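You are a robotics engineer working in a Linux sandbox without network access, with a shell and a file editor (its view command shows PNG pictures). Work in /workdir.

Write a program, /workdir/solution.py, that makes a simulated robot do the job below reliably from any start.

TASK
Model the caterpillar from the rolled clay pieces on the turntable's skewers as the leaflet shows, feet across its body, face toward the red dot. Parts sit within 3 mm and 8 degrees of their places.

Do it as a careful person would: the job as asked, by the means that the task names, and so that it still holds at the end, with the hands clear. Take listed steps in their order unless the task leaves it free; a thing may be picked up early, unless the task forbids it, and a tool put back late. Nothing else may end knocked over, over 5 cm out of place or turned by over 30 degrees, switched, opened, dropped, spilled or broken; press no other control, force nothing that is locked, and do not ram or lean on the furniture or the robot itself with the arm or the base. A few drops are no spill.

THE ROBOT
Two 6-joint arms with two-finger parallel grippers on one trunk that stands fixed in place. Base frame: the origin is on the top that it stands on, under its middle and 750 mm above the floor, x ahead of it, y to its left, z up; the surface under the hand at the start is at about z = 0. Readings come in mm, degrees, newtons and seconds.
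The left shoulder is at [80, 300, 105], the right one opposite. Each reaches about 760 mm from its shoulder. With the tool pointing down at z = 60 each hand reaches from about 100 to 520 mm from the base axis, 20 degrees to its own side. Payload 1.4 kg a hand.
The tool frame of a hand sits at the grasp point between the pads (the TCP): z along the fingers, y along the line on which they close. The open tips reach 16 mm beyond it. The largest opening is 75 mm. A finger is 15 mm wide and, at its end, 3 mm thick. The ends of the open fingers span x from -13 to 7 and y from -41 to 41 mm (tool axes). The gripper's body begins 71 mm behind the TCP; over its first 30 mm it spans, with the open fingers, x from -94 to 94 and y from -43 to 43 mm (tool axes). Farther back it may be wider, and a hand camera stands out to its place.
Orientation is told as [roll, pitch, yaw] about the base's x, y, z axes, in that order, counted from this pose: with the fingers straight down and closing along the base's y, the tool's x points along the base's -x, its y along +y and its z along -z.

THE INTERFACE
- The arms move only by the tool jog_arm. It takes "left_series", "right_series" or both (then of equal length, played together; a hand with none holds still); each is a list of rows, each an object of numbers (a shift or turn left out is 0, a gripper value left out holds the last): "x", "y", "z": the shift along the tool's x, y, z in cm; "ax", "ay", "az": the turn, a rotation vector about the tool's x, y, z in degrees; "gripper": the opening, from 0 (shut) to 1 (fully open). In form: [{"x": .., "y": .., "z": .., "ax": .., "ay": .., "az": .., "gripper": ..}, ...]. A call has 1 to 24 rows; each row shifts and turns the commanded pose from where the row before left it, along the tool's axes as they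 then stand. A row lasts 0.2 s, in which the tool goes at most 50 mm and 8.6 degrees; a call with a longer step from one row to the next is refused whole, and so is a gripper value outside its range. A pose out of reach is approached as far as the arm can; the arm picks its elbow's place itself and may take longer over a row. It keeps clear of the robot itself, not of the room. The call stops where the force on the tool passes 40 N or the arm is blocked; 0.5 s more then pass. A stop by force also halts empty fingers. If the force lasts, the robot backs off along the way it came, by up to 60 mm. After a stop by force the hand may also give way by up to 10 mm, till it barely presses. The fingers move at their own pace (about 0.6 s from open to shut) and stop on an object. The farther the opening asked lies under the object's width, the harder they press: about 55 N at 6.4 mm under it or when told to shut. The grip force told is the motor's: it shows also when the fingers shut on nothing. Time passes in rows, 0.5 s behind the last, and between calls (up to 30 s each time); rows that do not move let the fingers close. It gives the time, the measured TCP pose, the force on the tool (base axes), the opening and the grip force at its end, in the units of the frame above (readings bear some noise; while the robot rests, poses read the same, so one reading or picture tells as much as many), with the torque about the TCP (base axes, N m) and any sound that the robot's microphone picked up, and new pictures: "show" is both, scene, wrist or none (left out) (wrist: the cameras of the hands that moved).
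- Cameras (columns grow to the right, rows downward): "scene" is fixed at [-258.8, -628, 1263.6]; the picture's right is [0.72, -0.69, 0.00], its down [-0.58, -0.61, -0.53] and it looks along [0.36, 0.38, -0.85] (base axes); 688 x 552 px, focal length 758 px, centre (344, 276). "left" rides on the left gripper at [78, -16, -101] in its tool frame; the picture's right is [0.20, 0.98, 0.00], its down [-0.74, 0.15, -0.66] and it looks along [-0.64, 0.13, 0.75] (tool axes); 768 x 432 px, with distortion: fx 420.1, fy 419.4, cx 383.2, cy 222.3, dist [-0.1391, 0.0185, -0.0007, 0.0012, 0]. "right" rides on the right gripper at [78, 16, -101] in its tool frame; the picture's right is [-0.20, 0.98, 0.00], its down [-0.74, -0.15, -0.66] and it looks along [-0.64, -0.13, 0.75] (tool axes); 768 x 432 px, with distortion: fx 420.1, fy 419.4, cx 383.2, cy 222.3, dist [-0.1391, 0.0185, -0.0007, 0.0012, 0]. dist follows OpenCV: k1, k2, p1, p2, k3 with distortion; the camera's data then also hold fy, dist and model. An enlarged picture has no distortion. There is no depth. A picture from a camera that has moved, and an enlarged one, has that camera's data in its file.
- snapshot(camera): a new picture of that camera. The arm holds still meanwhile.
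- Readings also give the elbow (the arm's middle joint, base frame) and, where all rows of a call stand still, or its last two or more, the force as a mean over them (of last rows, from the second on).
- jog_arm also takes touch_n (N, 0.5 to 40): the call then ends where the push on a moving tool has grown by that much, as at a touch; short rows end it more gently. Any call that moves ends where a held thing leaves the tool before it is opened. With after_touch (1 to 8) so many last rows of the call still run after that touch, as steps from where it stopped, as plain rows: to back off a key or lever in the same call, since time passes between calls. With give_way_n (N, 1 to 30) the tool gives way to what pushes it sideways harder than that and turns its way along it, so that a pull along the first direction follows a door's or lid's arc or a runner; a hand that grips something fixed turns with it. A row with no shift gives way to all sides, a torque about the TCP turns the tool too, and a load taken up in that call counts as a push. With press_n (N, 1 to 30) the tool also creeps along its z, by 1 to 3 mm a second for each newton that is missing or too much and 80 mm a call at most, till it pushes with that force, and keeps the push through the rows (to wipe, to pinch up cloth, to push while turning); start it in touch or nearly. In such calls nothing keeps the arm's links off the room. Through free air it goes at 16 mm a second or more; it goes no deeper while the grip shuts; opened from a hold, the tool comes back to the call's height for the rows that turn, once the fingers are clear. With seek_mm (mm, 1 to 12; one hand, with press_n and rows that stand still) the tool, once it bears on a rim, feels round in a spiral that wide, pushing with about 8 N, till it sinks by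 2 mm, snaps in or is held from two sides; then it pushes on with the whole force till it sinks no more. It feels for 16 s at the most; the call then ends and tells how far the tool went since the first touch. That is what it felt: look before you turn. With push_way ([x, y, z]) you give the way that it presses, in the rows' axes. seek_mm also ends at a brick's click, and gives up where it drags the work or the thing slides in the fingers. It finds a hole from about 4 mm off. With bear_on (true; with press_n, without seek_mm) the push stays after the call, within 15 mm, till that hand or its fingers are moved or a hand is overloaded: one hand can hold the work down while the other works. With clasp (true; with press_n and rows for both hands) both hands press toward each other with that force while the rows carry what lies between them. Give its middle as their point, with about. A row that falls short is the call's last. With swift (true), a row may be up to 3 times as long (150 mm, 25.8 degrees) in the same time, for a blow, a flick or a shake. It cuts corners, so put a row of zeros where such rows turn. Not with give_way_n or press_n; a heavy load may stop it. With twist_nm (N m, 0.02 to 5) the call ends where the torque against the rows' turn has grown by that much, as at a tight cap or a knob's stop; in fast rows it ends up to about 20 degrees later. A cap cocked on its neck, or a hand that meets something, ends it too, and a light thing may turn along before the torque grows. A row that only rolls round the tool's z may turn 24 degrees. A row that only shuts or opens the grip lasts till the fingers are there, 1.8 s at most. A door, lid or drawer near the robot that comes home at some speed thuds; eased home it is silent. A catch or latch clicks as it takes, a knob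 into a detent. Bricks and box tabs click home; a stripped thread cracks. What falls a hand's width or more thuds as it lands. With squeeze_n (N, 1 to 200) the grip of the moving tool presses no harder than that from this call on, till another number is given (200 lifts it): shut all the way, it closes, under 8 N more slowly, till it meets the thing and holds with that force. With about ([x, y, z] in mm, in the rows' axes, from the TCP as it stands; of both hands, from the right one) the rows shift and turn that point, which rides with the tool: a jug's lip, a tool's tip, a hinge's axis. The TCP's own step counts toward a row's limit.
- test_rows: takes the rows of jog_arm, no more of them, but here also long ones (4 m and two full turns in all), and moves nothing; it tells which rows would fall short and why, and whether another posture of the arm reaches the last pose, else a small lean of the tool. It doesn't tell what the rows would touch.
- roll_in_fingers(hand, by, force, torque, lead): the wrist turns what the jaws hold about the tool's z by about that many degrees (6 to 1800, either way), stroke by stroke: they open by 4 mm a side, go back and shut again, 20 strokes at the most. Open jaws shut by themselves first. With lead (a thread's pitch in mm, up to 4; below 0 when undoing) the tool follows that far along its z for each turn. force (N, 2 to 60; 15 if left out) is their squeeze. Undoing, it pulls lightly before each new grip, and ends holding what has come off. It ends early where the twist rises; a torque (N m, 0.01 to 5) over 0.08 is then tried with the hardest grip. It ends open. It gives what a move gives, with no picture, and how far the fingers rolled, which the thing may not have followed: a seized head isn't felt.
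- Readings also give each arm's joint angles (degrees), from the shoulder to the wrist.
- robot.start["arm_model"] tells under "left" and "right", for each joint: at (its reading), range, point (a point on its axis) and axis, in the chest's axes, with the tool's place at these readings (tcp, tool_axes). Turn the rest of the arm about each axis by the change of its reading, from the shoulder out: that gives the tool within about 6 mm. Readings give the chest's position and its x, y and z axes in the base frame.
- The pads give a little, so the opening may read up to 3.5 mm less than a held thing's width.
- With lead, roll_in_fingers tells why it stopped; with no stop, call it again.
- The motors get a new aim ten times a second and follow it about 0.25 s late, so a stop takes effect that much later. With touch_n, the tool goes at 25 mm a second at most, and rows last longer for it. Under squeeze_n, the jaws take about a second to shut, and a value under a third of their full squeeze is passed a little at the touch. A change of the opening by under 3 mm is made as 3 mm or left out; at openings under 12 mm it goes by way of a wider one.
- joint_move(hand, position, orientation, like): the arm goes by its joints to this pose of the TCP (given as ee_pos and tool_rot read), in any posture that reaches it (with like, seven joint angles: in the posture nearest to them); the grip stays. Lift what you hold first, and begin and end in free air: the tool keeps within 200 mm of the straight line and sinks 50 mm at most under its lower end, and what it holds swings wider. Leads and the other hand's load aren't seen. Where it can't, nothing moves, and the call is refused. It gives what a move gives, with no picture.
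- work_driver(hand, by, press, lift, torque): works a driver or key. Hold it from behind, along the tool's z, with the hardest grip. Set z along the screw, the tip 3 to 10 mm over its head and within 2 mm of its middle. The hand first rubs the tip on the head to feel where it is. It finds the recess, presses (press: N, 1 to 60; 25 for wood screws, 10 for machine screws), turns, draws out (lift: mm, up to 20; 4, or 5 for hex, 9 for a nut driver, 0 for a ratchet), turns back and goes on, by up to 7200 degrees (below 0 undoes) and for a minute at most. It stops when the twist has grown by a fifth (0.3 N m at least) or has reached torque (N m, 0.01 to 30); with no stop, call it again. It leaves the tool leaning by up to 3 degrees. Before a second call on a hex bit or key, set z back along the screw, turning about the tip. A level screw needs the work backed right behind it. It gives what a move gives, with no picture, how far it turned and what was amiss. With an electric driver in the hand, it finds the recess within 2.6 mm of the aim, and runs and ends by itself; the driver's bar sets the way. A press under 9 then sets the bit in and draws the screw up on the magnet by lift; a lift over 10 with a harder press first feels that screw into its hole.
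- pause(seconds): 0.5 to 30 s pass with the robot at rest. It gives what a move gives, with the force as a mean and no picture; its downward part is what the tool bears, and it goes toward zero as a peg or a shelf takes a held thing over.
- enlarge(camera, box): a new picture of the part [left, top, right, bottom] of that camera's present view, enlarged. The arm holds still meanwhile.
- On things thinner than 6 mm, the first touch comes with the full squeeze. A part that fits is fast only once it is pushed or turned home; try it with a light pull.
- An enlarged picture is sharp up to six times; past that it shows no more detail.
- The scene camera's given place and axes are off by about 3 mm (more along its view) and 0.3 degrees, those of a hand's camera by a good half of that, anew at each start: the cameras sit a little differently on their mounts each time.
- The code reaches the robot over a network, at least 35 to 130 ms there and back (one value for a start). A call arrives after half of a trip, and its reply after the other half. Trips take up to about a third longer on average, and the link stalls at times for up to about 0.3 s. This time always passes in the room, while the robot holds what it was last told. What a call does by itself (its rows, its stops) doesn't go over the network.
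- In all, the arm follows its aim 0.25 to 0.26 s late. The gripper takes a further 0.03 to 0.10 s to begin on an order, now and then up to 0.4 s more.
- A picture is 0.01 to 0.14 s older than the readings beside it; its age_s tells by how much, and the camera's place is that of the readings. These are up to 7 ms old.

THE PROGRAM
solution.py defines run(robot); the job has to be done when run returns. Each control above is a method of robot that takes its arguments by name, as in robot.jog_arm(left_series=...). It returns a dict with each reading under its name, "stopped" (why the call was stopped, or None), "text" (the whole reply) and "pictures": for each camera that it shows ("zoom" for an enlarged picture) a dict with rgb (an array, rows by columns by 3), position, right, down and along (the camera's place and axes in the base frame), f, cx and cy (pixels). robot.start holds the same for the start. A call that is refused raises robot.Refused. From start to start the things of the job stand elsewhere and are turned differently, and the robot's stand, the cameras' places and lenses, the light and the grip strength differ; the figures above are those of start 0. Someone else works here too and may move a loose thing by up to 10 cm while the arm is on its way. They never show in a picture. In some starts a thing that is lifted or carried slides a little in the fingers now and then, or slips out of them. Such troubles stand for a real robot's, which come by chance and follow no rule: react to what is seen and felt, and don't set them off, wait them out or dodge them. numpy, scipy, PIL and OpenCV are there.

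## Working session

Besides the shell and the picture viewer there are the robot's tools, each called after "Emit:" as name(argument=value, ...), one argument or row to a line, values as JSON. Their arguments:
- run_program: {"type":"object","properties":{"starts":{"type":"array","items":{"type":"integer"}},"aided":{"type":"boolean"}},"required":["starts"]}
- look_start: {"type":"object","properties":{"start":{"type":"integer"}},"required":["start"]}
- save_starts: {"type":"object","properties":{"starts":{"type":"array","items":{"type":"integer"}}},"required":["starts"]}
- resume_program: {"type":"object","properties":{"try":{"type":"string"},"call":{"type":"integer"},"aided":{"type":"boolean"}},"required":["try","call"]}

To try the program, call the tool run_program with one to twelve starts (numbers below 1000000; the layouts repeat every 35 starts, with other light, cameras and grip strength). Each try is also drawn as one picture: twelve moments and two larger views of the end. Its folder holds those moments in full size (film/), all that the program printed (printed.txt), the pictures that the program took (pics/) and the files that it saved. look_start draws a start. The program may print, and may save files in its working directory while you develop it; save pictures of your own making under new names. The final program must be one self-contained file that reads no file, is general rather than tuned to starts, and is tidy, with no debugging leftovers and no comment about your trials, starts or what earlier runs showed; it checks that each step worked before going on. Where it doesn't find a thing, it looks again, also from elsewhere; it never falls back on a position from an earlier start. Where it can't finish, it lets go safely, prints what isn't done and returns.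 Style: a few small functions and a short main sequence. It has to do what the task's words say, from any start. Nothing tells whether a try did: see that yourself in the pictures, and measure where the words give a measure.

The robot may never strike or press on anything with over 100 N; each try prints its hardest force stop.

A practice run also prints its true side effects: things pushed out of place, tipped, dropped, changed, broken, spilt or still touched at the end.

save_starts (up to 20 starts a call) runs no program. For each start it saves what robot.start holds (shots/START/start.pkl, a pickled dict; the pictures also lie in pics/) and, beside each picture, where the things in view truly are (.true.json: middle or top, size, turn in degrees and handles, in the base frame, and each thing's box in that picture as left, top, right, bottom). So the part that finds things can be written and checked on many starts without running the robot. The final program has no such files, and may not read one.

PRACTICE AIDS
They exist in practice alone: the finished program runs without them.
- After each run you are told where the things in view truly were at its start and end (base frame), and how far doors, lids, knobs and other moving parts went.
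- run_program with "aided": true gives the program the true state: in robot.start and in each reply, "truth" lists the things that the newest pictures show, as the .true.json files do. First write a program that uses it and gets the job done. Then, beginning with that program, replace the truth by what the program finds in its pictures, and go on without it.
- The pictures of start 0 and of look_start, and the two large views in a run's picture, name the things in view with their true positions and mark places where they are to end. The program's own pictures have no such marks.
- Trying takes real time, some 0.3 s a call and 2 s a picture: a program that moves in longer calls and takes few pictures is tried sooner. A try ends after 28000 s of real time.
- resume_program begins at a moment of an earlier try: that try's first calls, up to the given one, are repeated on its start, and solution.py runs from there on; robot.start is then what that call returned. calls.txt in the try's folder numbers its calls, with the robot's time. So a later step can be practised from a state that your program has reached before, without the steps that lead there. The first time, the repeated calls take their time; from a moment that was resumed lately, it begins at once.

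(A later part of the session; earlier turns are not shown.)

```bash
cd /workdir && cat src/d_arm.py src/e_room.py
```

```text
# ---------------------------------------------------------------- the arms

class Trouble(Exception):
    """A step did not work out; looking again and another attempt may help."""


class OutOfReach(Trouble):
    """No posture was found for a step."""


class Crowded(Trouble):
    """There is no room for the fingers round a part."""


class Stopped(Trouble):
    """A move ended early."""


# How far the readings may be off: the arm's base, its joints' zeros, their sag per N m, the camera's mount.
DOUBTS = np.r_[30, 30, 1.5, 0.5, 0.7, 5, 0.6, 0.6, 2, 2, 2, 0.02, 0.1, 0.3, 0.6, 5, 1.7, 1.7, 1.7, 0.17, 0.17, 0.17]
PLAY = np.array([0.6, 0.6, 0.4, 0.1, 0.1, 0.15])
CLEAR_RAY = unit(np.array([0, -0.27, 1]))  # the part of a hand camera's view that lies clear of the fingers


def camera_pose(shot):
    return pose(shot['position'], np.transpose([shot['right'], shot['down'], shot['along']]))


def rows_through(poses):
    return [dict(zip(('x', 'y', 'z', 'ax', 'ay', 'az'), (row / [10, 10, 10, 1, 1, 1]).tolist()))
            for row in untwist(inv(poses[:-1]) @ poses[1:])]


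class Arm:
    """One arm, moved in true poses: it learns from the turntable's looks how its readings are off."""

    def __init__(self, robot, side):
        self.robot, self.side, self.reply = robot, side, robot.start
        self.lens = robot.start['pictures'][side]
        self.given_mount = inv(self.reading()) @ camera_pose(self.lens)
        self.load = None
        self.forget()

    def forget(self):
        self.errors, self.doubt, self.cast = np.zeros(len(DOUBTS)), np.diag(DOUBTS ** 2), 0

    def reading(self):
        axes = Rotation.from_euler('xyz', self.reply[self.side + '_tool_rot'], degrees=True).as_matrix()
        return pose(self.reply[self.side + '_ee_pos'], axes) @ DOWN

    def width(self):
        return self.reply[self.side + '_gripper_width']

    def force(self):
        return np.array(self.reply[self.side + '_wrist_force'])

    def holds(self):
        return self.width() > 8

    def base(self):
        return BASES[self.side] @ twist(self.errors[..., :6])

    def mount(self):
        return self.given_mount @ twist(self.errors[..., 16:])

    def joint_errors(self, q):
        return np.insert(self.errors[..., 6:11] + self.errors[..., 11:16] * gravity_torques(q)[1:], 0, 0, -1)

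    def joints(self):
        q = backward(BASES[self.side], self.reading())
        return q + self.joint_errors(q)

    def tool(self):
        return forward(self.base(), self.joints())

    def eye(self):
        return self.tool() @ self.mount()

    def limits(self, margin=0):
        zeros = np.r_[0, self.errors[6:11]]
        return LOWEST + zeros + margin, HIGHEST + zeros - margin

    def room(self, q):
        lowest, highest = self.limits()
        return np.minimum(q - lowest, highest - q).min(-1)

    def learn(self, fit, truth):
        """A Kalman step from a thing that was seen at fit.pose and stands at truth; False if that cannot be."""
        seen, start, count = inv(self.eye()) @ fit.pose, self.errors, len(DOUBTS)
        noise = np.linalg.inv(fit.certainty) + np.diag(PLAY ** 2)
        for _ in range(3):
            errors = self.errors
            self.errors = errors + np.vstack([np.zeros(count), np.eye(count) * 1e-3])
            misses = untwist(inv(truth) @ self.eye() @ seen)
            slopes = (misses[1:] - misses[0]).T / 1e-3
            miss = misses[0] + slopes @ (start - errors)
            spread = slopes @ self.doubt @ slopes.T + noise
            gain = self.doubt @ slopes.T @ np.linalg.inv(spread)
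            self.errors = start - gain @ miss
        if miss @ np.linalg.solve(spread, miss) > 8 ** 2:
            self.errors = start
            return False
        self.doubt = self.doubt - gain @ slopes @ self.doubt
        return True

    def jog(self, rows, **options):
        try:
            self.reply = self.robot.jog_arm(**{self.side + '_series': rows}, **options)
        except self.robot.Refused as refusal:
            raise Trouble(f'the {self.side} arm refused: {refusal}') from refusal
        if self.reply['stopped']:
            raise Stopped(f"the {self.side} arm stopped: {self.reply['stopped']}")

    def as_read(self, path):
        """The readings along true joint angles that begin at the present ones."""
        poses = forward(BASES[self.side], np.array([q - self.joint_errors(q - self.joint_errors(q)) for q in path]))
        poses[0] = self.reading()
        return poses

    def reaches(self, tools):
        """Whether the robot's own body leaves the way through these tool poses free."""
        first, *rest = backward(self.base(), np.array(tools))
        rows = rows_through(self.as_read([*np.linspace(self.joints(), first, 14), *rest]))
        with suppress(self.robot.Refused):
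            return 'short' not in self.robot.test_rows(**{self.side + '_series': rows})['text']

    def follow(self, path, step, **options):
        poses = self.as_read(path)
        steps = untwist(inv(poses[:-1]) @ poses[1:])
        time = np.r_[0, np.cumsum(np.maximum(norm(steps[:, :3]) / step, norm(steps[:, 3:]) / 7) + 1e-9)]
        index, share = np.divmod(np.interp(np.linspace(0, time[-1], int(time[-1]) + 2), time, range(len(poses))), 1)
        index = index.astype(int)
        poses = poses[index] @ twist(np.vstack([steps, np.zeros(6)])[index] * share[:, None])
        for first in range(0, len(poses) - 1, 24):
            leg = poses[first:first + 25]
            self.jog(rows_through(leg), **options)
            if gap(self.reading(), leg[-1])[0] > 25:
                raise OutOfReach(f'the {self.side} arm falls short')

    def straight(self, goal, within=np.inf, step=15, **options):
        """Go in a straight line, then take up what the soft joints leave of the way; if held up, stop pushing."""
        way = untwist(inv(self.tool()) @ goal)
        path = backward(self.base(), self.tool() @ twist(np.linspace(0, way, 2 + int(norm(way[:3]) / 10))))
        if self.room(path[-1]) < -2:
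            raise OutOfReach(f'the {self.side} arm cannot reach there')
        free, lead = self.force(), np.zeros(3)
        self.follow(path, step, **options)
        for _ in range(5):
            miss = apply(inv(self.tool()), goal[:3, 3])
            lead += miss
            if norm(miss) < within:
                return
            if min(norm(self.force()), norm(self.force() - free)) > 4.5 or norm(lead) > 20:
                return self.jog(rows_through(pose([lead / 2, 0 * lead])))
            self.jog(rows_through(pose([0 * miss, miss])), **options)

    def shift(self, by):
        self.jog(rows_through(pose(np.linspace(0, by @ self.tool()[:3, :3], 7))))

    def grip(self, width, squeeze=5):
        self.jog([{'gripper': float(np.clip(width / 75, 0, 1))}], squeeze_n=squeeze)

    def look(self, point=None, radius=40):
        """A picture of the whole view, or one enlarged to show so many mm round a point."""
        size = np.array(self.lens['rgb'].shape[1::-1])
        middle = half = size / 2
        if point is not None:
            seen = apply(inv(self.eye()), point)
            flat = seen[:2] / seen[2]
            middle = flat * np.polyval([*self.lens['dist'][1::-1], 1], flat @ flat) * self.lens['f']
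            half = half * np.clip(radius * self.lens['f'] / seen[2] / half[1], 1 / 6, 1)
            middle = np.clip(middle + [self.lens['cx'], self.lens['cy']], half, size - half)
        box = np.r_[middle - half, middle + half].round().astype(int).tolist()
        shot = self.robot.enlarge(camera=self.side, box=box)['pictures']['zoom']
        picture = Picture(shot, self.eye(), [(hand_shapes(self.width()), self.tool())], self.cast)
        return picture.behind(self.load.kind.solids, self.tool() @ self.load.pose) if self.load and point is None else picture


# ---------------------------------------------------------------- what stands where, and moving among it

TURNS = np.arange(0, 360, 15)
SLANTS = np.array([-45, -30, -16, -8, 0, 8, 16, 30, 45])
PITCHES = np.arange(-180, 180, 10)
ATTITUDES = turn(Z, TURNS)[:, None, None] @ turn(X, SLANTS)[:, None] @ turn(Y, PITCHES) @ DOWN


def arm_beads(links):
    return np.concatenate([carry(links[2], chain((40, 0, 50), (245, 0, 60), 42, 5)),
                           carry(links[3], chain((0, 0, -74), (85, 0, -74), 36, 3))], -2)


def shoulder_beads(links):
    return np.concatenate([carry(links[0], chain((0, 0, -80), (10, 0, 0), 56, 3)),
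                           carry(links[1], chain((0, 0, 60), (0, 0, 240), 40, 5))], -2)


def bead_gaps(a, b):
    return np.min([(norm(bead[:, None, :3] - b[..., :3]) - b[..., 3]).min(1) - bead[:, 3] for bead in a.swapaxes(0, 1)], 0)


def overlook(arm, yaw=70):
    """A high posture that looks down on the table; at this yaw it is out of the other arm's way."""
    side = 1 if arm.side == 'left' else -1
    return np.clip([yaw * side, 0, 65, 84, -30 * side, 110 * side], *arm.limits(4))


class Room:
    def __init__(self, robot):
        self.arms = [Arm(robot, side) for side in BASES]
        self.turntable = self.board = self.leaflet = self.busy = None
        self.loose, self.unseen = [], []  # parts that lie about, and places that no picture has shown well
        self.built = {}  # the seats that are filled, and how their parts stand on the turntable
        self.doubted, self.fixes = [], []  # the seats to be inspected, and those whose parts were found askew
        self.true = {}  # whether a seat's part sat true when it was last seen

    def solids(self):
        mast = pose(np.mean([arm.base()[:3, 3] for arm in self.arms], 0) - [60, 0, 105])
        standing = [(TURNTABLE_SOLID, self.turntable), (BOARD_SOLID, self.board), (LEAFLET_SOLID, self.leaflet),
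                    (WALL_SOLID, self.leaflet), *[(solid, mast) for solid in MAST_SOLIDS]]
        return [(solid, T) for solid, T in standing if T is not None]

    def floor(self, points):
        on_board = (abs(apply(inv(self.board), points)[..., :2]) < [160, 400]).all(-1)
        return np.where(norm(points[..., :2] - self.turntable[:2, 3]) < 112, TURNTABLE_TOP, BOARD_TOP * on_board)

    def model(self):
        """The shapes of the turntable with what is built on it."""
        return TURNTABLE + [Shape(apply(part.pose, shape.points), 2.5) for part in self.built for shape in part.kind.solids]

    def built_parts(self, but=()):
        parts = [Part(seat.kind, self.turntable @ T) for seat, T in self.built.items()]
        return [part for part in parts if all(gap(part.pose, other.pose)[0] > 8 for other in but)]

    def beads(self, arm, but=()):
        other = self.arms[arm is self.arms[0]]
        links = link_poses(other.base(), overlook(other))
        beads = [arm_beads(links), shoulder_beads(links), carry(links[-1] @ TOOL, HAND_BEADS)]
        beads += [carry(T, b) for T, b in [(self.board, HOLDER_BEADS), (self.turntable, SKEWER_BEADS)] if T is not None]
        return np.vstack(beads + [part.beads() for part in self.loose + self.built_parts(but) if part not in but])

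    def in_sight(self, eye, points):
        """Which points neither the furniture, the model nor the robot hides."""
        beads = np.vstack([shoulder_beads(link_poses(arm.base(), arm.joints())) for arm in self.arms]
                          + [part.beads() for part in self.built_parts()])
        rays = unit(points - eye)[:, None]
        along = (rays * (beads[:, :3] - eye)).sum(-1).clip(0, norm(points - eye)[:, None])
        hidden = [solid.hides(apply(inv(T), eye), apply(inv(T), points), -1) for solid, T in self.solids()]
        return ~np.any(hidden, 0) & (norm(eye + rays * along[..., None] - beads[:, :3]) > beads[:, 3]).all(1)

    def sees(self, picture, points):
        return picture.shows(points) & self.in_sight(picture.pose[:3, 3], points)

    def clearances(self, arm, q, width, but=(), load=None):
        """For each posture, the room left toward the large solids and toward the small things."""
        links = link_poses(arm.base(), q)
        tools, beads = links[-1] @ TOOL, self.beads(arm, but)
        hand = carry(tools, HAND_BEADS if load is None else np.vstack([HAND_BEADS, load.beads()]))
        limbs = np.concatenate([hand, arm_beads(links)], 1) + [0, 0, 0, 6]
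        points = np.concatenate([limbs, carry(tools, hand_corners(width))], 1)
        large = np.min([points[..., 2]] + [solid.distance(apply(inv(T), points[..., :3])) for solid, T in self.solids()], 0)
        ahead = (inv(links[0]) @ links[4])[:, 0, 3] - 35  # the wrist must not pass over the arm's own base
        large = np.min([(large - points[..., 3]).min(1), bead_gaps(hand, shoulder_beads(links)) - 10, ahead], 0)
        seen = apply(inv(tools), beads[:, :3])
        small = (np.min([shape.distance(seen) for shape in hand_shapes(width)], 0) - beads[:, 3]).min(1)
        return large, np.minimum(small, bead_gaps(limbs, beads))

    def costs(self, arm, tools, width, wanted, but=(), load=None):
        """How awkward the tool poses are: infinite out of reach or where anything is touched."""
        q = backward(arm.base(), tools)
        room = arm.room(q)
        costs, fine = np.full(room.shape, np.inf), (room > 2) & (tools[..., 2, 2] < 0.1)
        if fine.any():
            batches = np.array_split(q[fine], fine.sum() // 1000 + 1)
            left = np.hstack([self.clearances(arm, batch, width, but, load) for batch in batches]) / np.reshape(wanted, (-1, 1))
            tight = np.where(left > 0.1, 10 * (1 - left.clip(max=1)) ** 2, np.inf).sum(0)
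            costs[fine] = tight + (1 - room[fine].clip(max=12) / 12) ** 2 * 3 + (1 - q[fine, 2].clip(max=50) / 50) * 6
        return costs

    def take_turn(self, arm):
        if self.busy not in (arm, None):
            self.travel(self.busy, overlook(self.busy))
        self.busy = arm

    def way(self, arm, goal):
        """A short way to joint angles that keeps well clear, also of the joints' ends."""
        start, count = arm.joints(), 120
        shares = DICE.uniform([0.1, 0.6], [0.4, 0.9], (count, 2))[..., None]
        lifts = DICE.uniform([-8, -45, -30, -15, 0, 0], [8, 0, 20, 15, 0, 0], (count, 2, 6))
        vias = start + (goal - start) * shares + lifts * np.linspace(0, 1.2, count)[:, None, None]
        vias = vias.clip(*arm.limits(min(2 + abs(goal - start).max() / 12, 8)))
        paths = np.concatenate([np.linspace(start, vias[:, 0], 10, False), np.linspace(vias[:, 0], vias[:, 1], 24, False),
                                np.linspace(vias[:, 1], goal, 10)]).swapaxes(0, 1)
        for paths in (paths[:1], paths):
            left = np.min(self.clearances(arm, paths.reshape(-1, 6), arm.width(), load=arm.load), 0).reshape(len(paths), -1)
            if left.min() > 45:
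                break
        tools = forward(arm.base(), paths)
        lengths = np.add(*gap(tools[:, :-1], tools[:, 1:]))
        best = np.argmin((lengths * (1 + 60 * (1 - left[:, 1:].clip(max=45) / 45) ** 3)).sum(1) + 3000 * (left[:, 1:].min(1) < 3))
        if left[best].min() < min(0, left[best, 0] - 1):
            raise OutOfReach(f'no free way for the {arm.side} arm')
        return paths[best]

    def travel(self, arm, goal):
        self.take_turn(arm)
        with suppress(OutOfReach):
            return arm.follow(self.way(arm, goal), 25 if arm.load else 35)
        arm.follow(self.way(arm, goal), 20)

    def viewpoints(self, arm, point, distance, direction=Z):
        """Joint angles that show a point from that far, with their costs; best seen from the direction."""
        tools = ATTITUDES[:, :, abs(PITCHES) <= 60].reshape(-1, 4, 4)
        eyes = tools @ arm.mount()
        rays = eyes[:, :3, :3] @ CLEAR_RAY
        tools = pose(point - distance * rays - eyes[:, :3, 3]) @ tools
        q = backward(arm.base(), tools)
        costs = self.costs(arm, tools, arm.width(), 45, load=arm.load) + 30 * ~self.in_sight(point, point - distance * rays)
        return q, costs + (angle(-rays, direction) / 13) ** 2 + abs(q - arm.joints()).max(1) / 60

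    def view(self, point, distances, direction=Z):
        """Bring the camera that is best placed for it to one of the distances from a point; gives its arm."""
        options = [(costs.min() + rank + 3 * (arm is not self.busy), arm, q[costs.argmin()])
                   for arm in self.arms for rank, distance in enumerate(distances)
                   for q, costs in [self.viewpoints(arm, point, distance, direction)]]
        cost, arm, q = min(options, key=lambda option: option[0])
        if np.isinf(cost):
            raise OutOfReach(f'no view of {point.round()}')
        self.travel(arm, q)
        return arm
```

```bash
cd /workdir && cat src/f_find.py src/g_survey.py
```

```text
# ---------------------------------------------------------------- recognising parts

SPOKES = np.float32(lathe([(1, 0)], count=12)[:, :2])


def rims(picture, centres, facings):
    """The pixels of some circles' middles, and their twelve spokes in pixels per mm."""
    u, middles = unit(np.cross(facings, [1e-3, 2e-3, 1])), picture.pixels(centres)
    axes = np.stack([picture.pixels(centres + way) - middles for way in (u, np.cross(facings, u))], -2)
    return np.float32(middles[..., None, :]), SPOKES @ np.float32(axes)


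def rim_contrast(colours, middles, spokes, radii, band):
    change = norm(sample(colours, middles + spokes * (radii - band)) - sample(colours, middles + spokes * (radii + band)))
    return change / (change + 8)


def circle_scores(picture, colours, kind, poses):
    circles, count = kind.circles, len(kind.beads)
    centres, radii = apply(poses, circles[:, :3]), circles[:, 3]
    sights = unit(picture.pose[:3, 3] - centres)
    facings = np.concatenate([sights[:, :count], circles[count:, 4:] @ poses[:, :3, :3].swapaxes(1, 2)], 1)
    found = rim_contrast(colours, *rims(picture, centres, facings), np.float32(radii[:, None, None]), 1.2)
    found[:, count:] = np.minimum(found, np.roll(found, 6, -1))[:, count:]
    shown = (((facings * sights).sum(-1) - 0.25) * 3).clip(0, 1)
    shown[:, 1:count] = norm(np.cross(np.diff(centres[:, :count], axis=1), sights[:, 1:count])) / norm(np.diff(circles[:count, :3], axis=0))
    return (found.mean(-1) - 0.4 + 0.15 * shown) * shown @ np.sqrt(radii)


def mark_swaps(kind, count):
    """Random turns that bring one of the part's marks to the place of another, or spin it on the spot."""
    ways = unit(np.vstack([Z, kind.circles[len(kind.beads):, :3]]))
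    frames = turn(Z, np.degrees(np.arctan2(ways[:, 1], ways[:, 0]))) @ turn(Y, angle(ways, Z))
    return DICE.choice(frames, count) @ turn(Z, DICE.uniform(0, 360, count)) @ inv(DICE.choice(frames, count))


def likely_poses(picture, kind, guess, spread):
    """A few distinct poses at which the part's circles meet edges, found by breeding random ones."""
    colours = cv2.GaussianBlur(picture.lab, (0, 0), 0.4 * picture.scale(guess[:3, 3]))
    poses = guess @ twist(DICE.normal(0, spread, (2000, 6)))
    for generation in range(8):
        scores = circle_scores(picture, colours, kind, poses) - 0.02 * norm(untwist(inv(guess) @ poses) / spread) ** 2
        parents = []
        while len(parents) < 20 and len(poses):
            parents.append(poses[scores.argmax()])
            other = kind.difference(poses, parents[-1]) > 20
            poses, scores = poses[other], scores[other]
        sizes = np.exp(DICE.uniform(np.log([0.15, 1.5]), np.log([3, 25]), (len(parents), 60, 2)))
        steps = DICE.normal(0, np.repeat(sizes, 3, -1))
        steps[:, 0] = 0
        poses = (np.array(parents)[:, None] @ twist(steps)).reshape(-1, 4, 4)
        if generation == 1:
            fresh = guess @ twist(DICE.normal(0, spread, (int(40 * spread[3]), 6)))
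            poses = np.vstack([poses, pose(parents[0][:3, 3], fresh[:, :3, :3])])
        if generation in (3, 4):
            poses = np.vstack([poses, parents[0] @ mark_swaps(kind, int(20 * spread[3]))])
    return parents


def recognise(picture, kind, guess, spread):
    """The best fit of a part that lies within the spread (across and along its axis, tilt, spin) of the guess."""
    reaches = np.rint(picture.scale(guess[:3, 3]) * np.array([2.5, 1.6, 1, 0.8, 0.8])).clip(min=4)
    spread = np.repeat(spread, [2, 1, 2, 1])
    known = spread[3] < 40

    def refined(starts):
        return [Fit([picture], kind.shapes, guess if known else T, spread.clip(max=25), reaches, T) for T in starts]

    def merit(fit):
        turned = kind.difference(fit.pose, guess)
        return fit.score - 2 * (turned / spread[5]) ** 2 - 3 * (kind is BOBBLE and turned > 15)

    best = max(refined(likely_poses(picture, kind, guess, spread)[:3 if known else 8]), key=merit)
    rivals = [pose(best.pose[:3, 3], guess[:3, :3]), slide(picture, kind.shapes, guess, 2 * reaches[0]), guess, best.pose]
    if kind is FEELER:
        sideways = unit(np.cross(Z, apply(inv(best.pose), picture.pose[:3, 3])))
        rivals += [best.pose @ turn(sideways, by) for by in (-14, -6, 6, 14)]
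    if kind is BOBBLE and not known:  # a flat that is seen edge on shows only in the outline
        rivals += list(pose(best.pose[:3, 3], picture.pose[:3, :3]) @ turn(Z, TURNS) @ turn(Y, 80))
    if not known:
        rivals += [best.pose @ turn(Y, by) for by in (90, 180, 270)] + [best.pose @ turn(Z, 180)]
    return max([best] + refined(rivals), key=merit)


# ---------------------------------------------------------------- surveying the table

def whiteness(picture):
    return cv2.GaussianBlur(np.float32(picture.rgb.min(-1)) / 255, (0, 0), 2)


def woodiness(picture):
    return np.float32(np.exp(-(norm(picture.tints - WOOD) / 0.25) ** 2))


def locate(pictures, face, shade, middle, spread):
    """The level pose (x, y, z, yaw), within a spread round a middle, where a flat face most stands out by its shade."""
    corners = face.points[cv2.convexHull(np.float32(face.points[:, :2]), returnPoints=False)[:, 0]]
    rim = np.linspace(corners, np.roll(corners, 1, 0), 8, False).swapaxes(0, 1).reshape(-1, 3)
    rim, centre = rim[::len(rim) // 32], corners.mean(0)
    pairs = np.vstack([centre + (rim - centre) * (1 + side * band) for side in (-1, 1) for band in (0.03, 0.1, 0.25)])
    shades = []
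    for picture in pictures:
        height, width = picture.rgb.shape[:2]
        rays = picture.rays(grid(np.arange(0, height, 4), np.arange(0, width, 4))[:, ::-1])
        shown = np.uint8(picture.shows(picture.pose[:3, 3] + 250 * rays)).reshape(-1, (width + 3) // 4)
        shades.append(np.where(cv2.resize(cv2.erode(shown, None), (width, height)), shade(picture), np.nan))
    bounds = np.subtract(middle, spread), np.add(middle, spread)
    tried = DICE.uniform(*bounds, (2500, 4))
    for step in (30, 15, 8, 4, 2, 0):
        poses = pose(tried[:, :3]) @ turn(Z, tried[:, 3])
        seen = [sample(image, picture.pixels(apply(poses, pairs))) for picture, image in zip(pictures, shades)]
        order = np.argsort(-np.nansum(np.subtract(*np.split(np.array(seen), 2, -1)), (0, 2)))
        tried = DICE.normal(np.repeat(tried[order[:10]], 30, 0), step * np.array([1, 1, 0, 0.25])).clip(*bounds)
    return poses[order[0]]


def spot_turntable(room, picture):
    disc = locate([picture], TURNTABLE[0], whiteness, [375, -50, TURNTABLE_TOP, 0], [225, 450, 0, 0])
    disc = Fit([picture], TURNTABLE[:1], disc, [20, 4], (20, 12, 8, 5)).pose
    turned, dot = disc @ turn(Z, np.arange(0, 360, 3)), (TURNTABLE[1].points[::8] + 2 * DOT) / 3
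    redness = sample(picture.lab, picture.pixels(apply(turned, dot)))[..., 1].mean(1)
    return Fit([picture], room.model(), turned[redness.argmax()], [20, 6])


def find_turntable(room, arm):
    for yaw in (-35, -15, -55, 5, -75, 25):
        room.travel(arm, overlook(arm, yaw))
        fit = spot_turntable(room, arm.look())
        if fit.quality > 0.65 and fit.hits.sum() > 150 and fit.hits[fit.numbers == 1].sum() > 7:
            return fit
    raise Trouble(f'the {arm.side} camera finds no turntable')


def level(T):
    return pose([T[0, 3], T[1, 3], TURNTABLE_TOP]) @ turn(Z, np.degrees(np.arctan2(T[1, 0], T[0, 0])))


def varied_views(room, arm, count):
    """Postures that differ widely and show the turntable, in an order that keeps the way short."""
    options = [room.viewpoints(arm, apply(room.turntable, 20 * Z), distance) for distance in (270, 340, 410)]
    postures, costs = map(np.concatenate, zip(*options))
    postures, costs = postures[costs < costs.min() + 7], costs[costs < costs.min() + 7]
    chosen = [arm.joints()]
    for _ in range(count):
        novelty = np.min([norm((postures - q) * [1, 1, 1, 1.5, 1.2, 0.6]) for q in chosen], 0)
        chosen.append(postures[np.argmax(novelty - 4 * costs)])
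    del chosen[0]
    while chosen:
        yield chosen.pop(np.argmin([abs(q - arm.joints()).max() for q in chosen]))


def calibrate(room, arm):
    """Learn from views of the turntable how the arm's readings and its camera's colours are off."""
    arm.forget()
    fit = find_turntable(room, arm)
    if room.turntable is None:
        room.turntable = level(fit.pose)
        room.leaflet = pose(room.turntable[:3, 3] * [1, 1, 0] + 140 * X)  # to be kept clear of till it is found
    arm.learn(fit, room.turntable)
    wood, tints = apply(room.turntable, lathe([(140, BOARD_TOP - TURNTABLE_TOP)])), []
    for q in varied_views(room, arm, 8):
        room.travel(arm, q)
        picture = arm.look()
        fit = max((Fit([picture], room.model(), slide(picture, TURNTABLE, room.turntable, reach), [20, 6])
                   for reach in (15, 45)), key=lambda fit: fit.score)
        if fit.quality > 0.65 and arm.learn(fit, room.turntable):
            tints.append(sample(picture.tints, picture.pixels(wood[room.sees(picture, wood)])))
    if len(tints) < 6:
        raise Trouble(f'too few good views of the turntable for the {arm.side} arm')
    arm.cast = np.median(np.vstack(tints), 0) - WOOD


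def disc_scores(picture, kind, centres):
    """How much a round thing of the kind's size and tint shows at each of the centres."""
    scores, radius = np.zeros(len(centres)), 19 if kind is COLLAR else kind.beads[0, 3]
    slack = 0.08 + norm(kind.tint[:2]) / 6
    likely = norm(sample(picture.tints, picture.pixels(centres)) - kind.tint) < 0.2 + slack
    sights = unit(picture.pose[:3, 3] - centres[likely])
    middles, spokes = rims(picture, centres[likely], unit(sights + 5 * Z) if kind is COLLAR else sights)
    edge = np.sort(rim_contrast(picture.lab, middles, spokes, radius, 1.9), 1)[:, :8].mean(1)
    off_tint = np.sort(norm(sample(picture.tints, middles + spokes * 0.65 * radius) - kind.tint), 1)[:, 8]
    scores[likely] = edge - 2 * (off_tint - slack).clip(min=0) - 0.2 * off_tint
    return scores


def spot_parts(room, picture):
    eye, xs, ys = picture.pose[:3, 3], np.arange(0, 760, 2.0), np.arange(-800, 700, 2.0)
    floor, parts = grid(xs, ys, [0.0]), []
    pixels = picture.pixels(floor)
    in_view = (norm(floor - eye) < 700) & ((pixels > 0) & (pixels < picture.rgb.shape[1::-1])).all(1)
    floor[in_view, 2] = room.floor(floor[in_view])
    model = np.vstack([carry(room.turntable, SKEWER_BEADS)] + [part.beads() for part in room.built_parts()])
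    for kind in KINDS:
        centres, scores = floor + min(kind.foot, kind.beads[0, 3]) * Z, np.zeros(len(floor), np.float32)
        scores[in_view] = disc_scores(picture, kind, centres[in_view]).clip(min=0)
        scores = scores.reshape(len(xs), -1)
        if kind is FEET:
            discs, toes = cv2.dilate(scores, None), np.rint(lathe([(8.75, 0)], count=36)[:18, :2]).astype(int)
            pairs = np.max([np.minimum(np.roll(discs, toe, (0, 1)), np.roll(discs, -toe, (0, 1))) for toe in toes], 0)
            scores = 0.7 * pairs + 0.5 * np.minimum(scores, 2 * pairs)
        peaks = np.flatnonzero((scores > 0.3) & (scores == cv2.dilate(scores, np.ones((9, 9)))))
        peaks = peaks[room.sees(picture, centres[peaks] + 3 * Z)
                      & (norm(centres[peaks, None] - model[:, :3]) > model[:, 3] + 0.6 * kind.beads[0, 3]).all(1)
                      & (LEAFLET_SOLID.distance(apply(inv(room.leaflet), centres[peaks])) > 0.7 * kind.girth)
                      & (norm(np.cross(unit(centres[peaks] - eye), apply(room.turntable, DOT) - eye)) > 8)]
        parts += [Part(kind, pose(centres[i]), scores.flat[i] - norm(centres[i] - eye) / 5000) for i in peaks]
    return parts


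def best_parts(room, parts):
    """The likeliest of some sightings: no two on one spot, and no doubtful ones beyond the number yet to be used."""
    held, kept = [arm.load for arm in room.arms if arm.load], []
    for part in sorted(parts, key=lambda part: -part.score):
        needed = sum(seat.kind is part.kind for seat in SEATS) > sum(p.kind is part.kind for p in [*kept, *held, *room.built])
        if (needed or part.score > 0.52) and all(
                norm(part.pose[:2, 3] - other.pose[:2, 3]) > 0.6 * (part.kind.girth + other.kind.girth) for other in kept):
            kept.append(part)
    return kept


def notice(room, picture):
    """Bring the list of loose parts, and of places not yet seen, up to date with a picture."""
    eye, spotted = picture.pose[:3, 3], spot_parts(room, picture)

    def outdated(part):
        place = part.pose[:3, 3]
        if part.examined() and any(p.kind is part.kind and norm(p.pose[:2, 3] - place[:2]) < 8 for p in spotted):
            return False
        return (norm(eye - place) < 350 and angle(eye - place, Z) < 40
                and room.sees(picture, lathe([(part.kind.girth, 3)], place, 8)).all())

    room.loose = best_parts(room, [part for part in room.loose if not outdated(part)] + spotted)
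    seen = np.all([room.sees(picture, room.unseen + way) for way in lathe([(25, 0)], count=4)], 0)
    room.unseen = room.unseen[~seen | (norm(room.unseen - eye) > 550)]


def place_furniture(room, pictures):
    """Find the board under the turntable and the leaflet behind it."""
    flat, (x, y) = [9, 9, 0.01, 0.01, 0.01, 2], room.turntable[:2, 3]
    board = locate(pictures, BOARD[0], woodiness, [x, y, 0, 0], [110, 150, 0, 45])
    room.board = Fit(pictures, BOARD, board, flat, (12, 8, 6, 4)).pose
    pictures = [picture.behind([TURNTABLE_SOLID], room.turntable) for picture in pictures]
    leaflet = locate(pictures, LEAFLET[0], whiteness, [room.board[0, 3] + 220, y, 0, 0], [80, 150, 0, 15])
    room.leaflet = Fit(pictures, LEAFLET, leaflet, flat, (16, 12, 8, 6)).pose


def survey(room):
    """Find the turntable again, sweep both cameras over the table and note afresh what lies where."""
    seen, pictures = level(find_turntable(room, room.busy).pose), []
    if np.greater(gap(seen, room.turntable), (5, 2)).any():
        room.turntable = seen
    for arm in sorted(room.arms, key=lambda arm: arm is not room.busy):
        for yaw in (-70, -35, 0, 35, 70):
            room.travel(arm, overlook(arm, yaw))
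            pictures.append(arm.look())
    place_furniture(room, pictures)
    room.loose, room.unseen = [], grid(np.arange(40, 700, 30), np.arange(-730, 560, 30), [20])
    room.unseen[:, 2] += room.floor(room.unseen).astype(int)
    for picture in pictures:
        notice(room, picture)


def search(room):
    """Look closely at the next of the places that have not been seen well."""
    nearby = norm(room.unseen[:, None] - room.unseen) < 100
    point = room.unseen[np.argmax(nearby.sum(1) - norm(room.unseen - room.turntable[:3, 3]) / 15)]
    room.unseen = room.unseen[norm(room.unseen - point) > 50]
    with suppress(OutOfReach):
        notice(room, room.view(point, (300, 400)).look())
```

```bash
cd /workdir && cat src/h_plan.py src/y_dev.py
```

```text
# ---------------------------------------------------------------- choosing grips and ways

OPEN, APPROACH, HOVER, DETOUR = 10, 45, 35, 25
WIDE, PAST, SWAY = 64, 1.4, [2.5, 1.5, 6, 6]  # for standing a feeler up
# Where there is no room for a square pinch: shallow ones, and skewed ones in which the part rights itself.
SQUARE, MAKESHIFT = np.zeros((1, 6)), np.vstack([grid([0], [0], [-3.5, -6.5], [0], [0], [0]),
                                                 grid([0], [0], [-2.5], [-10, 0, 10], [0], [-12, 0, 12])])


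def raised(T, by):
    return pose(by * Z) @ T


def withdrawn(tools, by=APPROACH):
    return tools @ pose(-by * Z)


def pinching(kind, tools):
    """The tool poses that bring their origins between the fingertips, toward the edge that is lower."""
    x = 1 - 3 * np.clip(2 * tools[..., 2, 0], -1, 1)
    return tools @ pose(-np.multiply.outer(x, X) - (16 - kind.tip_room) * Z)


def grip_widths(kind):
    """The width pinched at each of the grid's attitudes in a part's frame; infinite where the pads would not hold."""
    across = ATTITUDES[:, :, :1, :3, 1]
    if kind is FEELER:
        return np.broadcast_to(np.where(abs(across[..., 2]) < 0.6, 17, np.inf), ATTITUDES.shape[:3])
    widths = np.ceil(2 * abs(across @ kind.skin.T).max(-1))
    firm = abs(across[..., 2]) * widths / 2 < max(min(kind.foot, kind.beads[0, 3]) - 6, 0.1)
    if kind is FEET:
        firm &= abs(across).max(-1) > 0.999
    if kind is HEAD:
        firm &= (abs(across @ unit(kind.circles[1:, :3]).T) < 0.9).all(-1)
    return np.broadcast_to(np.where(firm, widths, np.inf), ATTITUDES.shape[:3])


def way_costs(room, arm, stations, widths, but=()):
    """How awkward it is to pass through some tool poses with the fingers opened round these widths."""
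    widths = np.broadcast_to(widths, stations[0].shape[:-2])
    costs = np.where(np.isfinite(widths), 0, np.inf)
    for tools in stations:
        for width in np.unique(widths[np.isfinite(costs)]):
            chosen = np.isfinite(costs) & (widths == width)
            costs[chosen] = np.maximum(costs[chosen], room.costs(arm, tools[chosen], width + OPEN, (3, 8), but))
    return costs


def sight_costs(arm, kind, grips):
    """How badly the camera sees a part at these poses in the tool; of a feeler, the tip has to show."""
    eye = arm.mount()[:3, 3]
    off = angle(apply(inv(grips), eye), Z) - 38
    if kind is not FEELER:
        return (off / 14) ** 2
    tips = apply(grips, -kind.foot * Z).reshape(-1, 3)
    hidden = np.any([shape.hides(eye, tips, 2.6) for shape in hand_shapes(15.5)], 0)
    return (off / 9) ** 2 + 10 * hidden.reshape(off.shape)


def seating_costs(room, arm, seat, tools, widths):
    """For the tool poses at a seat: their costs, and how far short of it the part is best let go."""
    sight = sight_costs(arm, seat.kind, inv(tools) @ room.turntable @ seat.pose)
    widths = np.where(sight < 10, widths, np.inf)
    above = way_costs(room, arm, [raised(tools, seat.depth + HOVER), raised(tools, seat.depth)], widths)
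    widths, heights = np.where(np.isfinite(above), widths, np.inf), np.minimum([2, 9, 18], seat.depth / 2)
    costs = np.array([way_costs(room, arm, [raised(tools, h), withdrawn(raised(tools, h))], widths) + h / 2 for h in heights])
    return np.maximum(above, costs.min(0)) + sight, heights[costs.argmin(0)]


def onward_costs(room, seat):
    """For each arm and each grip of the grid, the cost of bringing the part to its seat in that grip."""
    kind, onward = seat.kind, {}
    for arm in room.arms:
        tools = room.turntable @ seat.pose @ pinching(kind, ATTITUDES)
        costs = seating_costs(room, arm, seat, tools, grip_widths(kind))[0]
        spins = 360 // kind.period
        costs = np.tile(costs.reshape(spins, -1, *costs.shape[1:]).min(0), (spins, 1, 1))
        onward[arm] = np.mean([np.minimum(np.roll(costs, slip, -1), costs + 12) for slip in (-1, 0, 1)], 0)
    return onward


def any_grip(arms):
    return dict.fromkeys(arms, np.zeros(ATTITUDES.shape[:3]))


def with_detour(onward):
    """A grip that cannot seat the part still serves to set it down more upright, or within the other arm's reach."""
    tilts = (angle(ATTITUDES[..., :3, 2], -Z) - 40).clip(min=0)
    return {arm: np.minimum(costs, DETOUR + tilts / 5) for arm, costs in onward.items()}


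def grasp_costs(room, part, onward, pinches=SQUARE):
    """The tool poses that take a part, and for each arm their costs."""
    pinches = pinches[:, None, None, None]
    tools = pinching(part.kind, part.pose @ ATTITUDES @ twist(pinches))
    stations, widths = [withdrawn(tools), tools, raised(tools, APPROACH)], grip_widths(part.kind)
    return tools, np.array([costs + way_costs(room, arm, stations, np.where(np.isfinite(costs), widths, np.inf), [part])
                            + abs(pinches) @ [0, 0, 1.5, 0.3, 0, 0.3] + (arm is not room.busy)
                            for arm, costs in onward.items()])


def best_grasp(room, part, onward):
    """The arm, tool pose and pinched width of the best way to take a part that the robot finds in reach."""
    for pinches in SQUARE, MAKESHIFT:
        tools, costs = grasp_costs(room, part, onward, pinches)
        costs += DICE.uniform(0, 0.5, costs.shape)
        for _ in range(60):
            best = np.unravel_index(costs.argmin(), costs.shape)
            if np.isinf(costs[best]):
                break
            arm, tool = list(onward)[best[0]], tools[best[1:]]
            room.take_turn(arm)
            if arm.reaches([withdrawn(tool), tool, raised(tool, APPROACH)]):
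                return arm, tool, grip_widths(part.kind)[best[2:]]
            costs[best[0]] += 100 / (gap(tools, tool)[1] + 0.01)
    raise Crowded(f'no way to take the {part.kind.name}')


def best_seating(room, arm, seat):
    """The tool pose at which the load would sit on its seat and the height to let go at, or None."""
    tools = room.turntable @ seat.pose @ turn(Z, np.arange(0, 360, seat.kind.period)) @ inv(arm.load.pose)
    costs, heights = seating_costs(room, arm, seat, tools, arm.width())
    return (tools[costs.argmin()], heights[costs.argmin()]) if costs.min() < DETOUR + 10 else None


def best_rest(room, arm, onward):
    """The tool pose for setting the load down on a free bit of the board, where it is then best taken again."""
    room.take_turn(arm)
    kind, beads = arm.load.kind, room.beads(arm)
    spots = apply(room.board, grid(np.arange(-115, 116, 10), np.arange(-350, 351, 10), [BOARD_TOP]))
    free = np.minimum((norm(spots[:, None] - beads[:, :3]) - beads[:, 3]).min(1), norm(spots - room.turntable[:3, 3]) - 118)
    taker = min(onward, key=lambda other: onward[other].min())
    far = np.max([norm(spots - other.base()[:3, 3]) for other in (arm, taker)], 0)
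    costs = np.where(free > kind.radius + 12, (90 - free.clip(max=90)) / 10 + (far - 400).clip(min=0) / 25, np.inf)
    chosen = DICE.choice(np.argsort(costs)[:150], 4000)
    attitudes = DICE.choice(ATTITUDES[:, abs(SLANTS) <= 30][:, :, abs(PITCHES) <= 60].reshape(-1, 4, 4), 4000)
    poses = pose(axes=(attitudes @ arm.load.pose)[:, :3, :3])
    tips = carry(poses @ inv(arm.load.pose), hand_corners(arm.width() + OPEN)[:12])
    heights, tilts = np.maximum(kind.height(poses), -tips[..., 2].min(1)), angle(poses[:, :3, 2], Z)
    poses[:, :3, 3] = spots[chosen] + np.outer(heights + 0.7, Z)
    tools = poses @ inv(arm.load.pose)
    rolls = (kind is BOBBLE) & (tilts > 33) & (abs(tilts - 55) > 3) & (abs(tilts - 77) > 3)  # elsewhere it lies still
    costs = (costs[chosen] + 2 * heights - kind.height(poses) + tilts / 5 + 10 * rolls
             + way_costs(room, arm, [tools, withdrawn(tools), raised(tools, APPROACH)], arm.width()))
    costs = {i: costs[i] + min(grasp_costs(room, Part(kind, settled(room, kind, poses[i])), onward)[1].min(), DETOUR + 10)
             for i in np.argsort(costs)[:20] if np.isfinite(costs[i])}
    for tool in tools[sorted(costs, key=costs.get)]:
        if arm.reaches([raised(tool, APPROACH), tool, withdrawn(tool)]):
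            return tool
    raise OutOfReach(f'no free place to set the {kind.name} down')


def best_nudge(room, part, lean):
    """The arm, tool pose and direction for pushing a feeler's knob back with one pad, across the head or along it."""
    ways = np.vstack([room.turntable[:3, :2].T, -room.turntable[:3, :2].T])
    way, knob = ways[(ways @ lean).argmin()], part.pose[:3, 3]
    behind = [p for p in room.built_parts() if p.kind is FEELER and (knob - p.pose[:3, 3]) @ way > 15]
    spare = min([2.5] + [(knob - p.pose[:3, 3]) @ way / 2 - 10.2 for p in behind])  # the finger wedges in between the knobs
    tools = pose(knob - spare * way, room.turntable[:3, :3]) @ ATTITUDES.reshape(-1, 4, 4)
    facing = tools[:, :3, 1] @ way
    tools = (tools @ pose(np.outer(np.sign(facing) * (WIDE / 2 - 8.4), Y) - 10.5 * Z))[abs(facing) > 0.8]
    stations = [withdrawn(tools), tools, pose(8 * way) @ tools]
    askew = 50 * abs(tools[:, :3, 1] @ np.cross(Z, way)) + 20 * tools[:, 2, 1] ** 2 + (angle(tools[:, :3, 2], -Z) / 60) ** 2
    costs = np.array([way_costs(room, arm, stations, WIDE - OPEN, [part] + behind) + askew + 2 * (arm is not room.busy)
                      for arm in room.arms])
    arm, best = np.unravel_index(costs.argmin(), costs.shape)
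    if np.isinf(costs[arm, best]):
        raise Crowded('no way to stand the feeler up')
    return room.arms[arm], tools[best], way


def settled(room, kind, T):
    """A seen pose with what must hold for a part at rest; a spin that makes no odds brings its y axis level."""
    if kind is COLLAR and T[2, 2] < 0:
        T = T @ turn(X, 180)
    spin, tilt = np.degrees(np.arctan2(T[2, 1], T[2, 0])), angle(T[:3, 2], Z)
    T = T @ turn(Z, spin)
    if tilt < 6:
        T = T @ turn(Y, tilt)
    if kind is FEELER and 50 < tilt < 120 and np.ptp(room.floor(carry(T, kind.beads)[:, :3])) == 0:
        T = T @ turn(Y, tilt - 81)
    if kind.period > 15:
        T = T @ turn(Z, -spin)
    floors = np.array([0, BOARD_TOP, TURNTABLE_TOP]) - (T[2, 3] - kind.height(T))
    sink = floors[abs(floors).argmin()]
    return raised(T, sink * (abs(sink) < 3.5))

import resource,pickle,time,sys,traceback
np.set_printoptions(precision=1,suppress=True,linewidth=200)
LOG=[];DEV={'t':0,'calls':0,'room':None,'truth':None}
NAMES={'pair of clay feet':FEET,'grey clay ball':GREY,'red clay ball':RED,'cream clay ball':CREAM,'brown clay ball':BROWN,'yellow clay bobble':BOBBLE,'blue clay collar':COLLAR,'green clay head':HEAD,'red clay feeler':FEELER}
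_file=open('dev.txt','w')
def note(*a): print(f"[{DEV['calls']} t{DEV['t']:.0f} v{len(LOG)-1}]",*a,file=_file,flush=True)
class Spy:
    def __init__(s,robot): s.robot=robot;s.start=robot.start;s.Refused=robot.Refused
    def __getattr__(s,name):
        def call(**k):
            r=getattr(s.robot,name)(**k);DEV['calls']+=name!='test_rows';DEV['t']=r.get('t',DEV['t'])
            if r.get('pictures'): DEV['truth']=r.get('truth')
            if name=='test_rows' and 'short' in r['text'] and DEV.get('balk')!=DEV['calls']: DEV['balk']=DEV['calls'];note('      balk',r['text'][:110])
            if r.get('stopped'): note('STOP',r['stopped'])
            if 'sound' in r.get('text','').lower(): note('SOUND',[l for l in r['text'].split('\n') if 'sound' in l.lower()])
            return r
        return call
_look=Arm.look
def look(arm,point=None,radius=40):
    pic=_look(arm,point,radius);fr=sys._getframe(1);tag=fr.f_code.co_name
    if tag=='look_again': tag=fr.f_back.f_code.co_name
    f=f'v{len(LOG):03d}_{tag}.jpg';room=DEV['room']
    LOG.append(dict(file=f,tag=tag,f=pic.f,cx=pic.centre[0],cy=pic.centre[1],eye=pic.pose,tool=arm.tool(),width=arm.width(),side=arm.side,truth=DEV['truth'],reading=arm.reading(),point=point,cast=arm.cast,call=DEV['calls'],
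        load=arm.load and (arm.load.kind.name,arm.load.pose.copy()),turntable=room.turntable,board=room.board,leaflet=room.leaflet,built=len(room.built),loose=[(p.kind.name,p.pose,p.score) for p in room.loose],errors=[a.errors.copy() for a in room.arms],fits=[]))
    cv2.imwrite(f,pic.rgb[:,:,::-1],[cv2.IMWRITE_JPEG_QUALITY,97,cv2.IMWRITE_JPEG_SAMPLING_FACTOR,cv2.IMWRITE_JPEG_SAMPLING_FACTOR_444])
    if len(LOG)%10==0: pickle.dump(LOG,open('log.pkl','wb'))
    return pic
Arm.look=look
_init=Room.__init__
def init(s,robot): _init(s,robot);DEV['room']=s
Room.__init__=init
_recognise=recognise
def recognise(picture,kind,guess,spread):
    fit=_recognise(picture,kind,guess,spread);LOG[-1]['fits'].append((kind.name,guess,spread,fit.pose,fit.quality,fit.marks))
    T=[t for t in DEV['truth'] or [] if NAMES.get(t['name']) is kind];t=min(T,key=lambda t:norm(t['centre']-fit.pose[:3,3]),default=None)
    note('  ',LOG[-1]['tag'],kind.name,f'q{fit.quality:.2f} m{fit.marks} at',fit.pose[:3,3],f'tilt {angle(fit.pose[:3,2],Z):.0f} moved',(fit.pose-guess)[:3,3],f'{kind.difference(fit.pose,guess):.1f}',*(('true',t['centre'],t['tilt'],t['yaw']) if t else ()))
    return fit
_straight=Arm.straight
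def straight(arm,goal,within=np.inf,*a,**k):
    n=DEV['calls'];L=sys._getframe(1).f_locals
    if 'left' in L and 'way' in L and within==1.5: DEV['seq']+=_step(L)+[tilts()];note('NUDGED',*DEV['seq'])
    try: return _straight(arm,goal,within,*a,**k)
    finally:
        if within<100: note('      straight',within,DEV['calls']-n,'err',(arm.tool()-goal)[:3,3],f'{gap(arm.tool(),goal)[1]:.1f}deg F',np.array(arm.reply[arm.side+'_wrist_force']),arm.width())
Arm.straight=straight
def spy(name,show):
    f=globals()[name]
    def g(*a,**k):
        try: r=f(*a,**k)
        except Trouble as e: note(name,'TROUBLE',type(e).__name__,e,[f.name for f in traceback.extract_tb(e.__traceback__) if f.name!='g']);raise
        s=show(r,*a)
        if s: note(name,*s)
        return r
    globals()[name]=g
def att(T): return f'pitch {np.degrees(np.arcsin(T[2,0]*.999999)):.0f} slant {np.degrees(np.arcsin(T[2,1])):.0f}'
spy('best_grasp',lambda r,room,part,on:(part.kind.name,f"{DEV['cost']:.1f}",r[0].side,att(r[1]),r[2]))
spy('grasp_costs',lambda r,*a:DEV.update(cost=r[1].min()) or (('MAKESHIFT',r[1].min()) if len(r[0])>1 else None))
spy('best_seating',lambda r,*a:(att(r[0]),r[1]) if r else ('none',))
spy('best_rest',lambda r,room,arm,on:(r[:3,3],att(r),f'tilt {angle((r@arm.load.pose)[:3,2],Z):.0f}'))
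spy('sight_turntable',lambda r,room,arm:(untwist(inv(room.turntable)@r),))
spy('calibrate',lambda r,room,arm:(arm.side,arm.errors,arm.cast*100))
spy('survey',lambda r,room:(len(room.loose),*[f'{p.kind.name[:5]} {p.score:.2f} {p.pose[:2,3].astype(int)}' for p in room.loose]))
spy('inspect',lambda r,room,seat:(seat.kind.name,r[1],(untwist(inv(room.turntable@seat.pose)@r[0].pose)) if r[0] else None,tilts()))
def tilts():
    F=sorted([t for t in DEV['truth'] or [] if 'feeler' in t['name'] and 165<t['centre'][2]<250],key=lambda t:-t['centre'][1])
    return '/'.join(str(t['tilt']) for t in F)
def _nudge_note(r,room,part,lean):
    w=r[2]@room.turntable[:3,:3];DEV['seq']=['xy'[abs(w).argmax()]+'-+'[int(w.sum()>0)],r[0].side[0]+att(r[1]).replace('pitch ','').replace(' slant ','/')];return (r[0].side,lean,r[2],att(r[1]))
spy('best_nudge',_nudge_note)
def _step(L):
    if L['knob'] is None: return ['lost']
    k=L['lean']+(L['knob']-L['before'])[:3,3];return [f"{(L['arm'].tool()-L['start'])[:3,3]@L['way']:.1f}:{k@L['way']:.1f},{np.cross(Z,L['way'])@k:.1f}"]
_shift=Arm.shift
def shift(arm,by): DEV['seq']+=_step(sys._getframe(1).f_locals);_shift(arm,by)
Arm.shift=shift
spy('sight_seat',lambda r,*a:DEV.update(goal=r))
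spy('put_on',lambda r,room,seat:(seat.kind.name,'DONE',f'cpu {time.process_time():.0f} rss {resource.getrusage(0).ru_maxrss//1024}'))
for _n in ('recover','verify'): spy(_n,lambda *a:None)
for _n in ('straighten','search','nudge','make_room'): spy(_n,lambda *a:('done',))
_run=run
def run(robot):
    pickle.dump(robot.start,open('start.pkl','wb'))
    try: _run(Spy(robot))
    except Exception: note(traceback.format_exc());print(traceback.format_exc()[-600:])
    pickle.dump(LOG,open('log.pkl','wb'));print('built',len(DEV['room'].built),'t',DEV['t'],'calls',DEV['calls'],'pics',len(LOG))
def resumed(robot,run,index):
    import glob,os
    run=glob.glob(f'/workdir/runs/{run}')[0];L=pickle.load(open(run+'/log.pkl','rb'));e=L[index]
    class R: start=pickle.load(open(run+'/start.pkl' if os.path.exists(run+'/start.pkl') else f"/workdir/shots/{run.split('start')[1]}/start.pkl",'rb'))
    room=Room(R);K={k.name:k for k in KINDS};spy=Spy(robot)
    room.turntable,room.board,room.leaflet=e['turntable'],e['board'],e['leaflet'];room.built={s:s.pose for s in SEATS[:e['built']]};room.true=dict.fromkeys(room.built,True)
    room.loose=[Part(K[k],T,s) for k,T,s in e['loose']];room.unseen=np.zeros((0,3))
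    for a,er in zip(room.arms,e['errors']):
        a.errors,a.robot,a.reply=er,spy,robot.start;a.cast=[x['cast'] for x in L if x['side']==a.side][-1]
        if a.side==e['side']: room.busy=a;a.load=e['load'] and Part(K[e['load'][0]],e['load'][1])
    return room
def truth(name,near):
    return min([t for t in DEV['truth'] if name in t['name']],key=lambda t:norm(np.subtract(t['centre'],near)))
```

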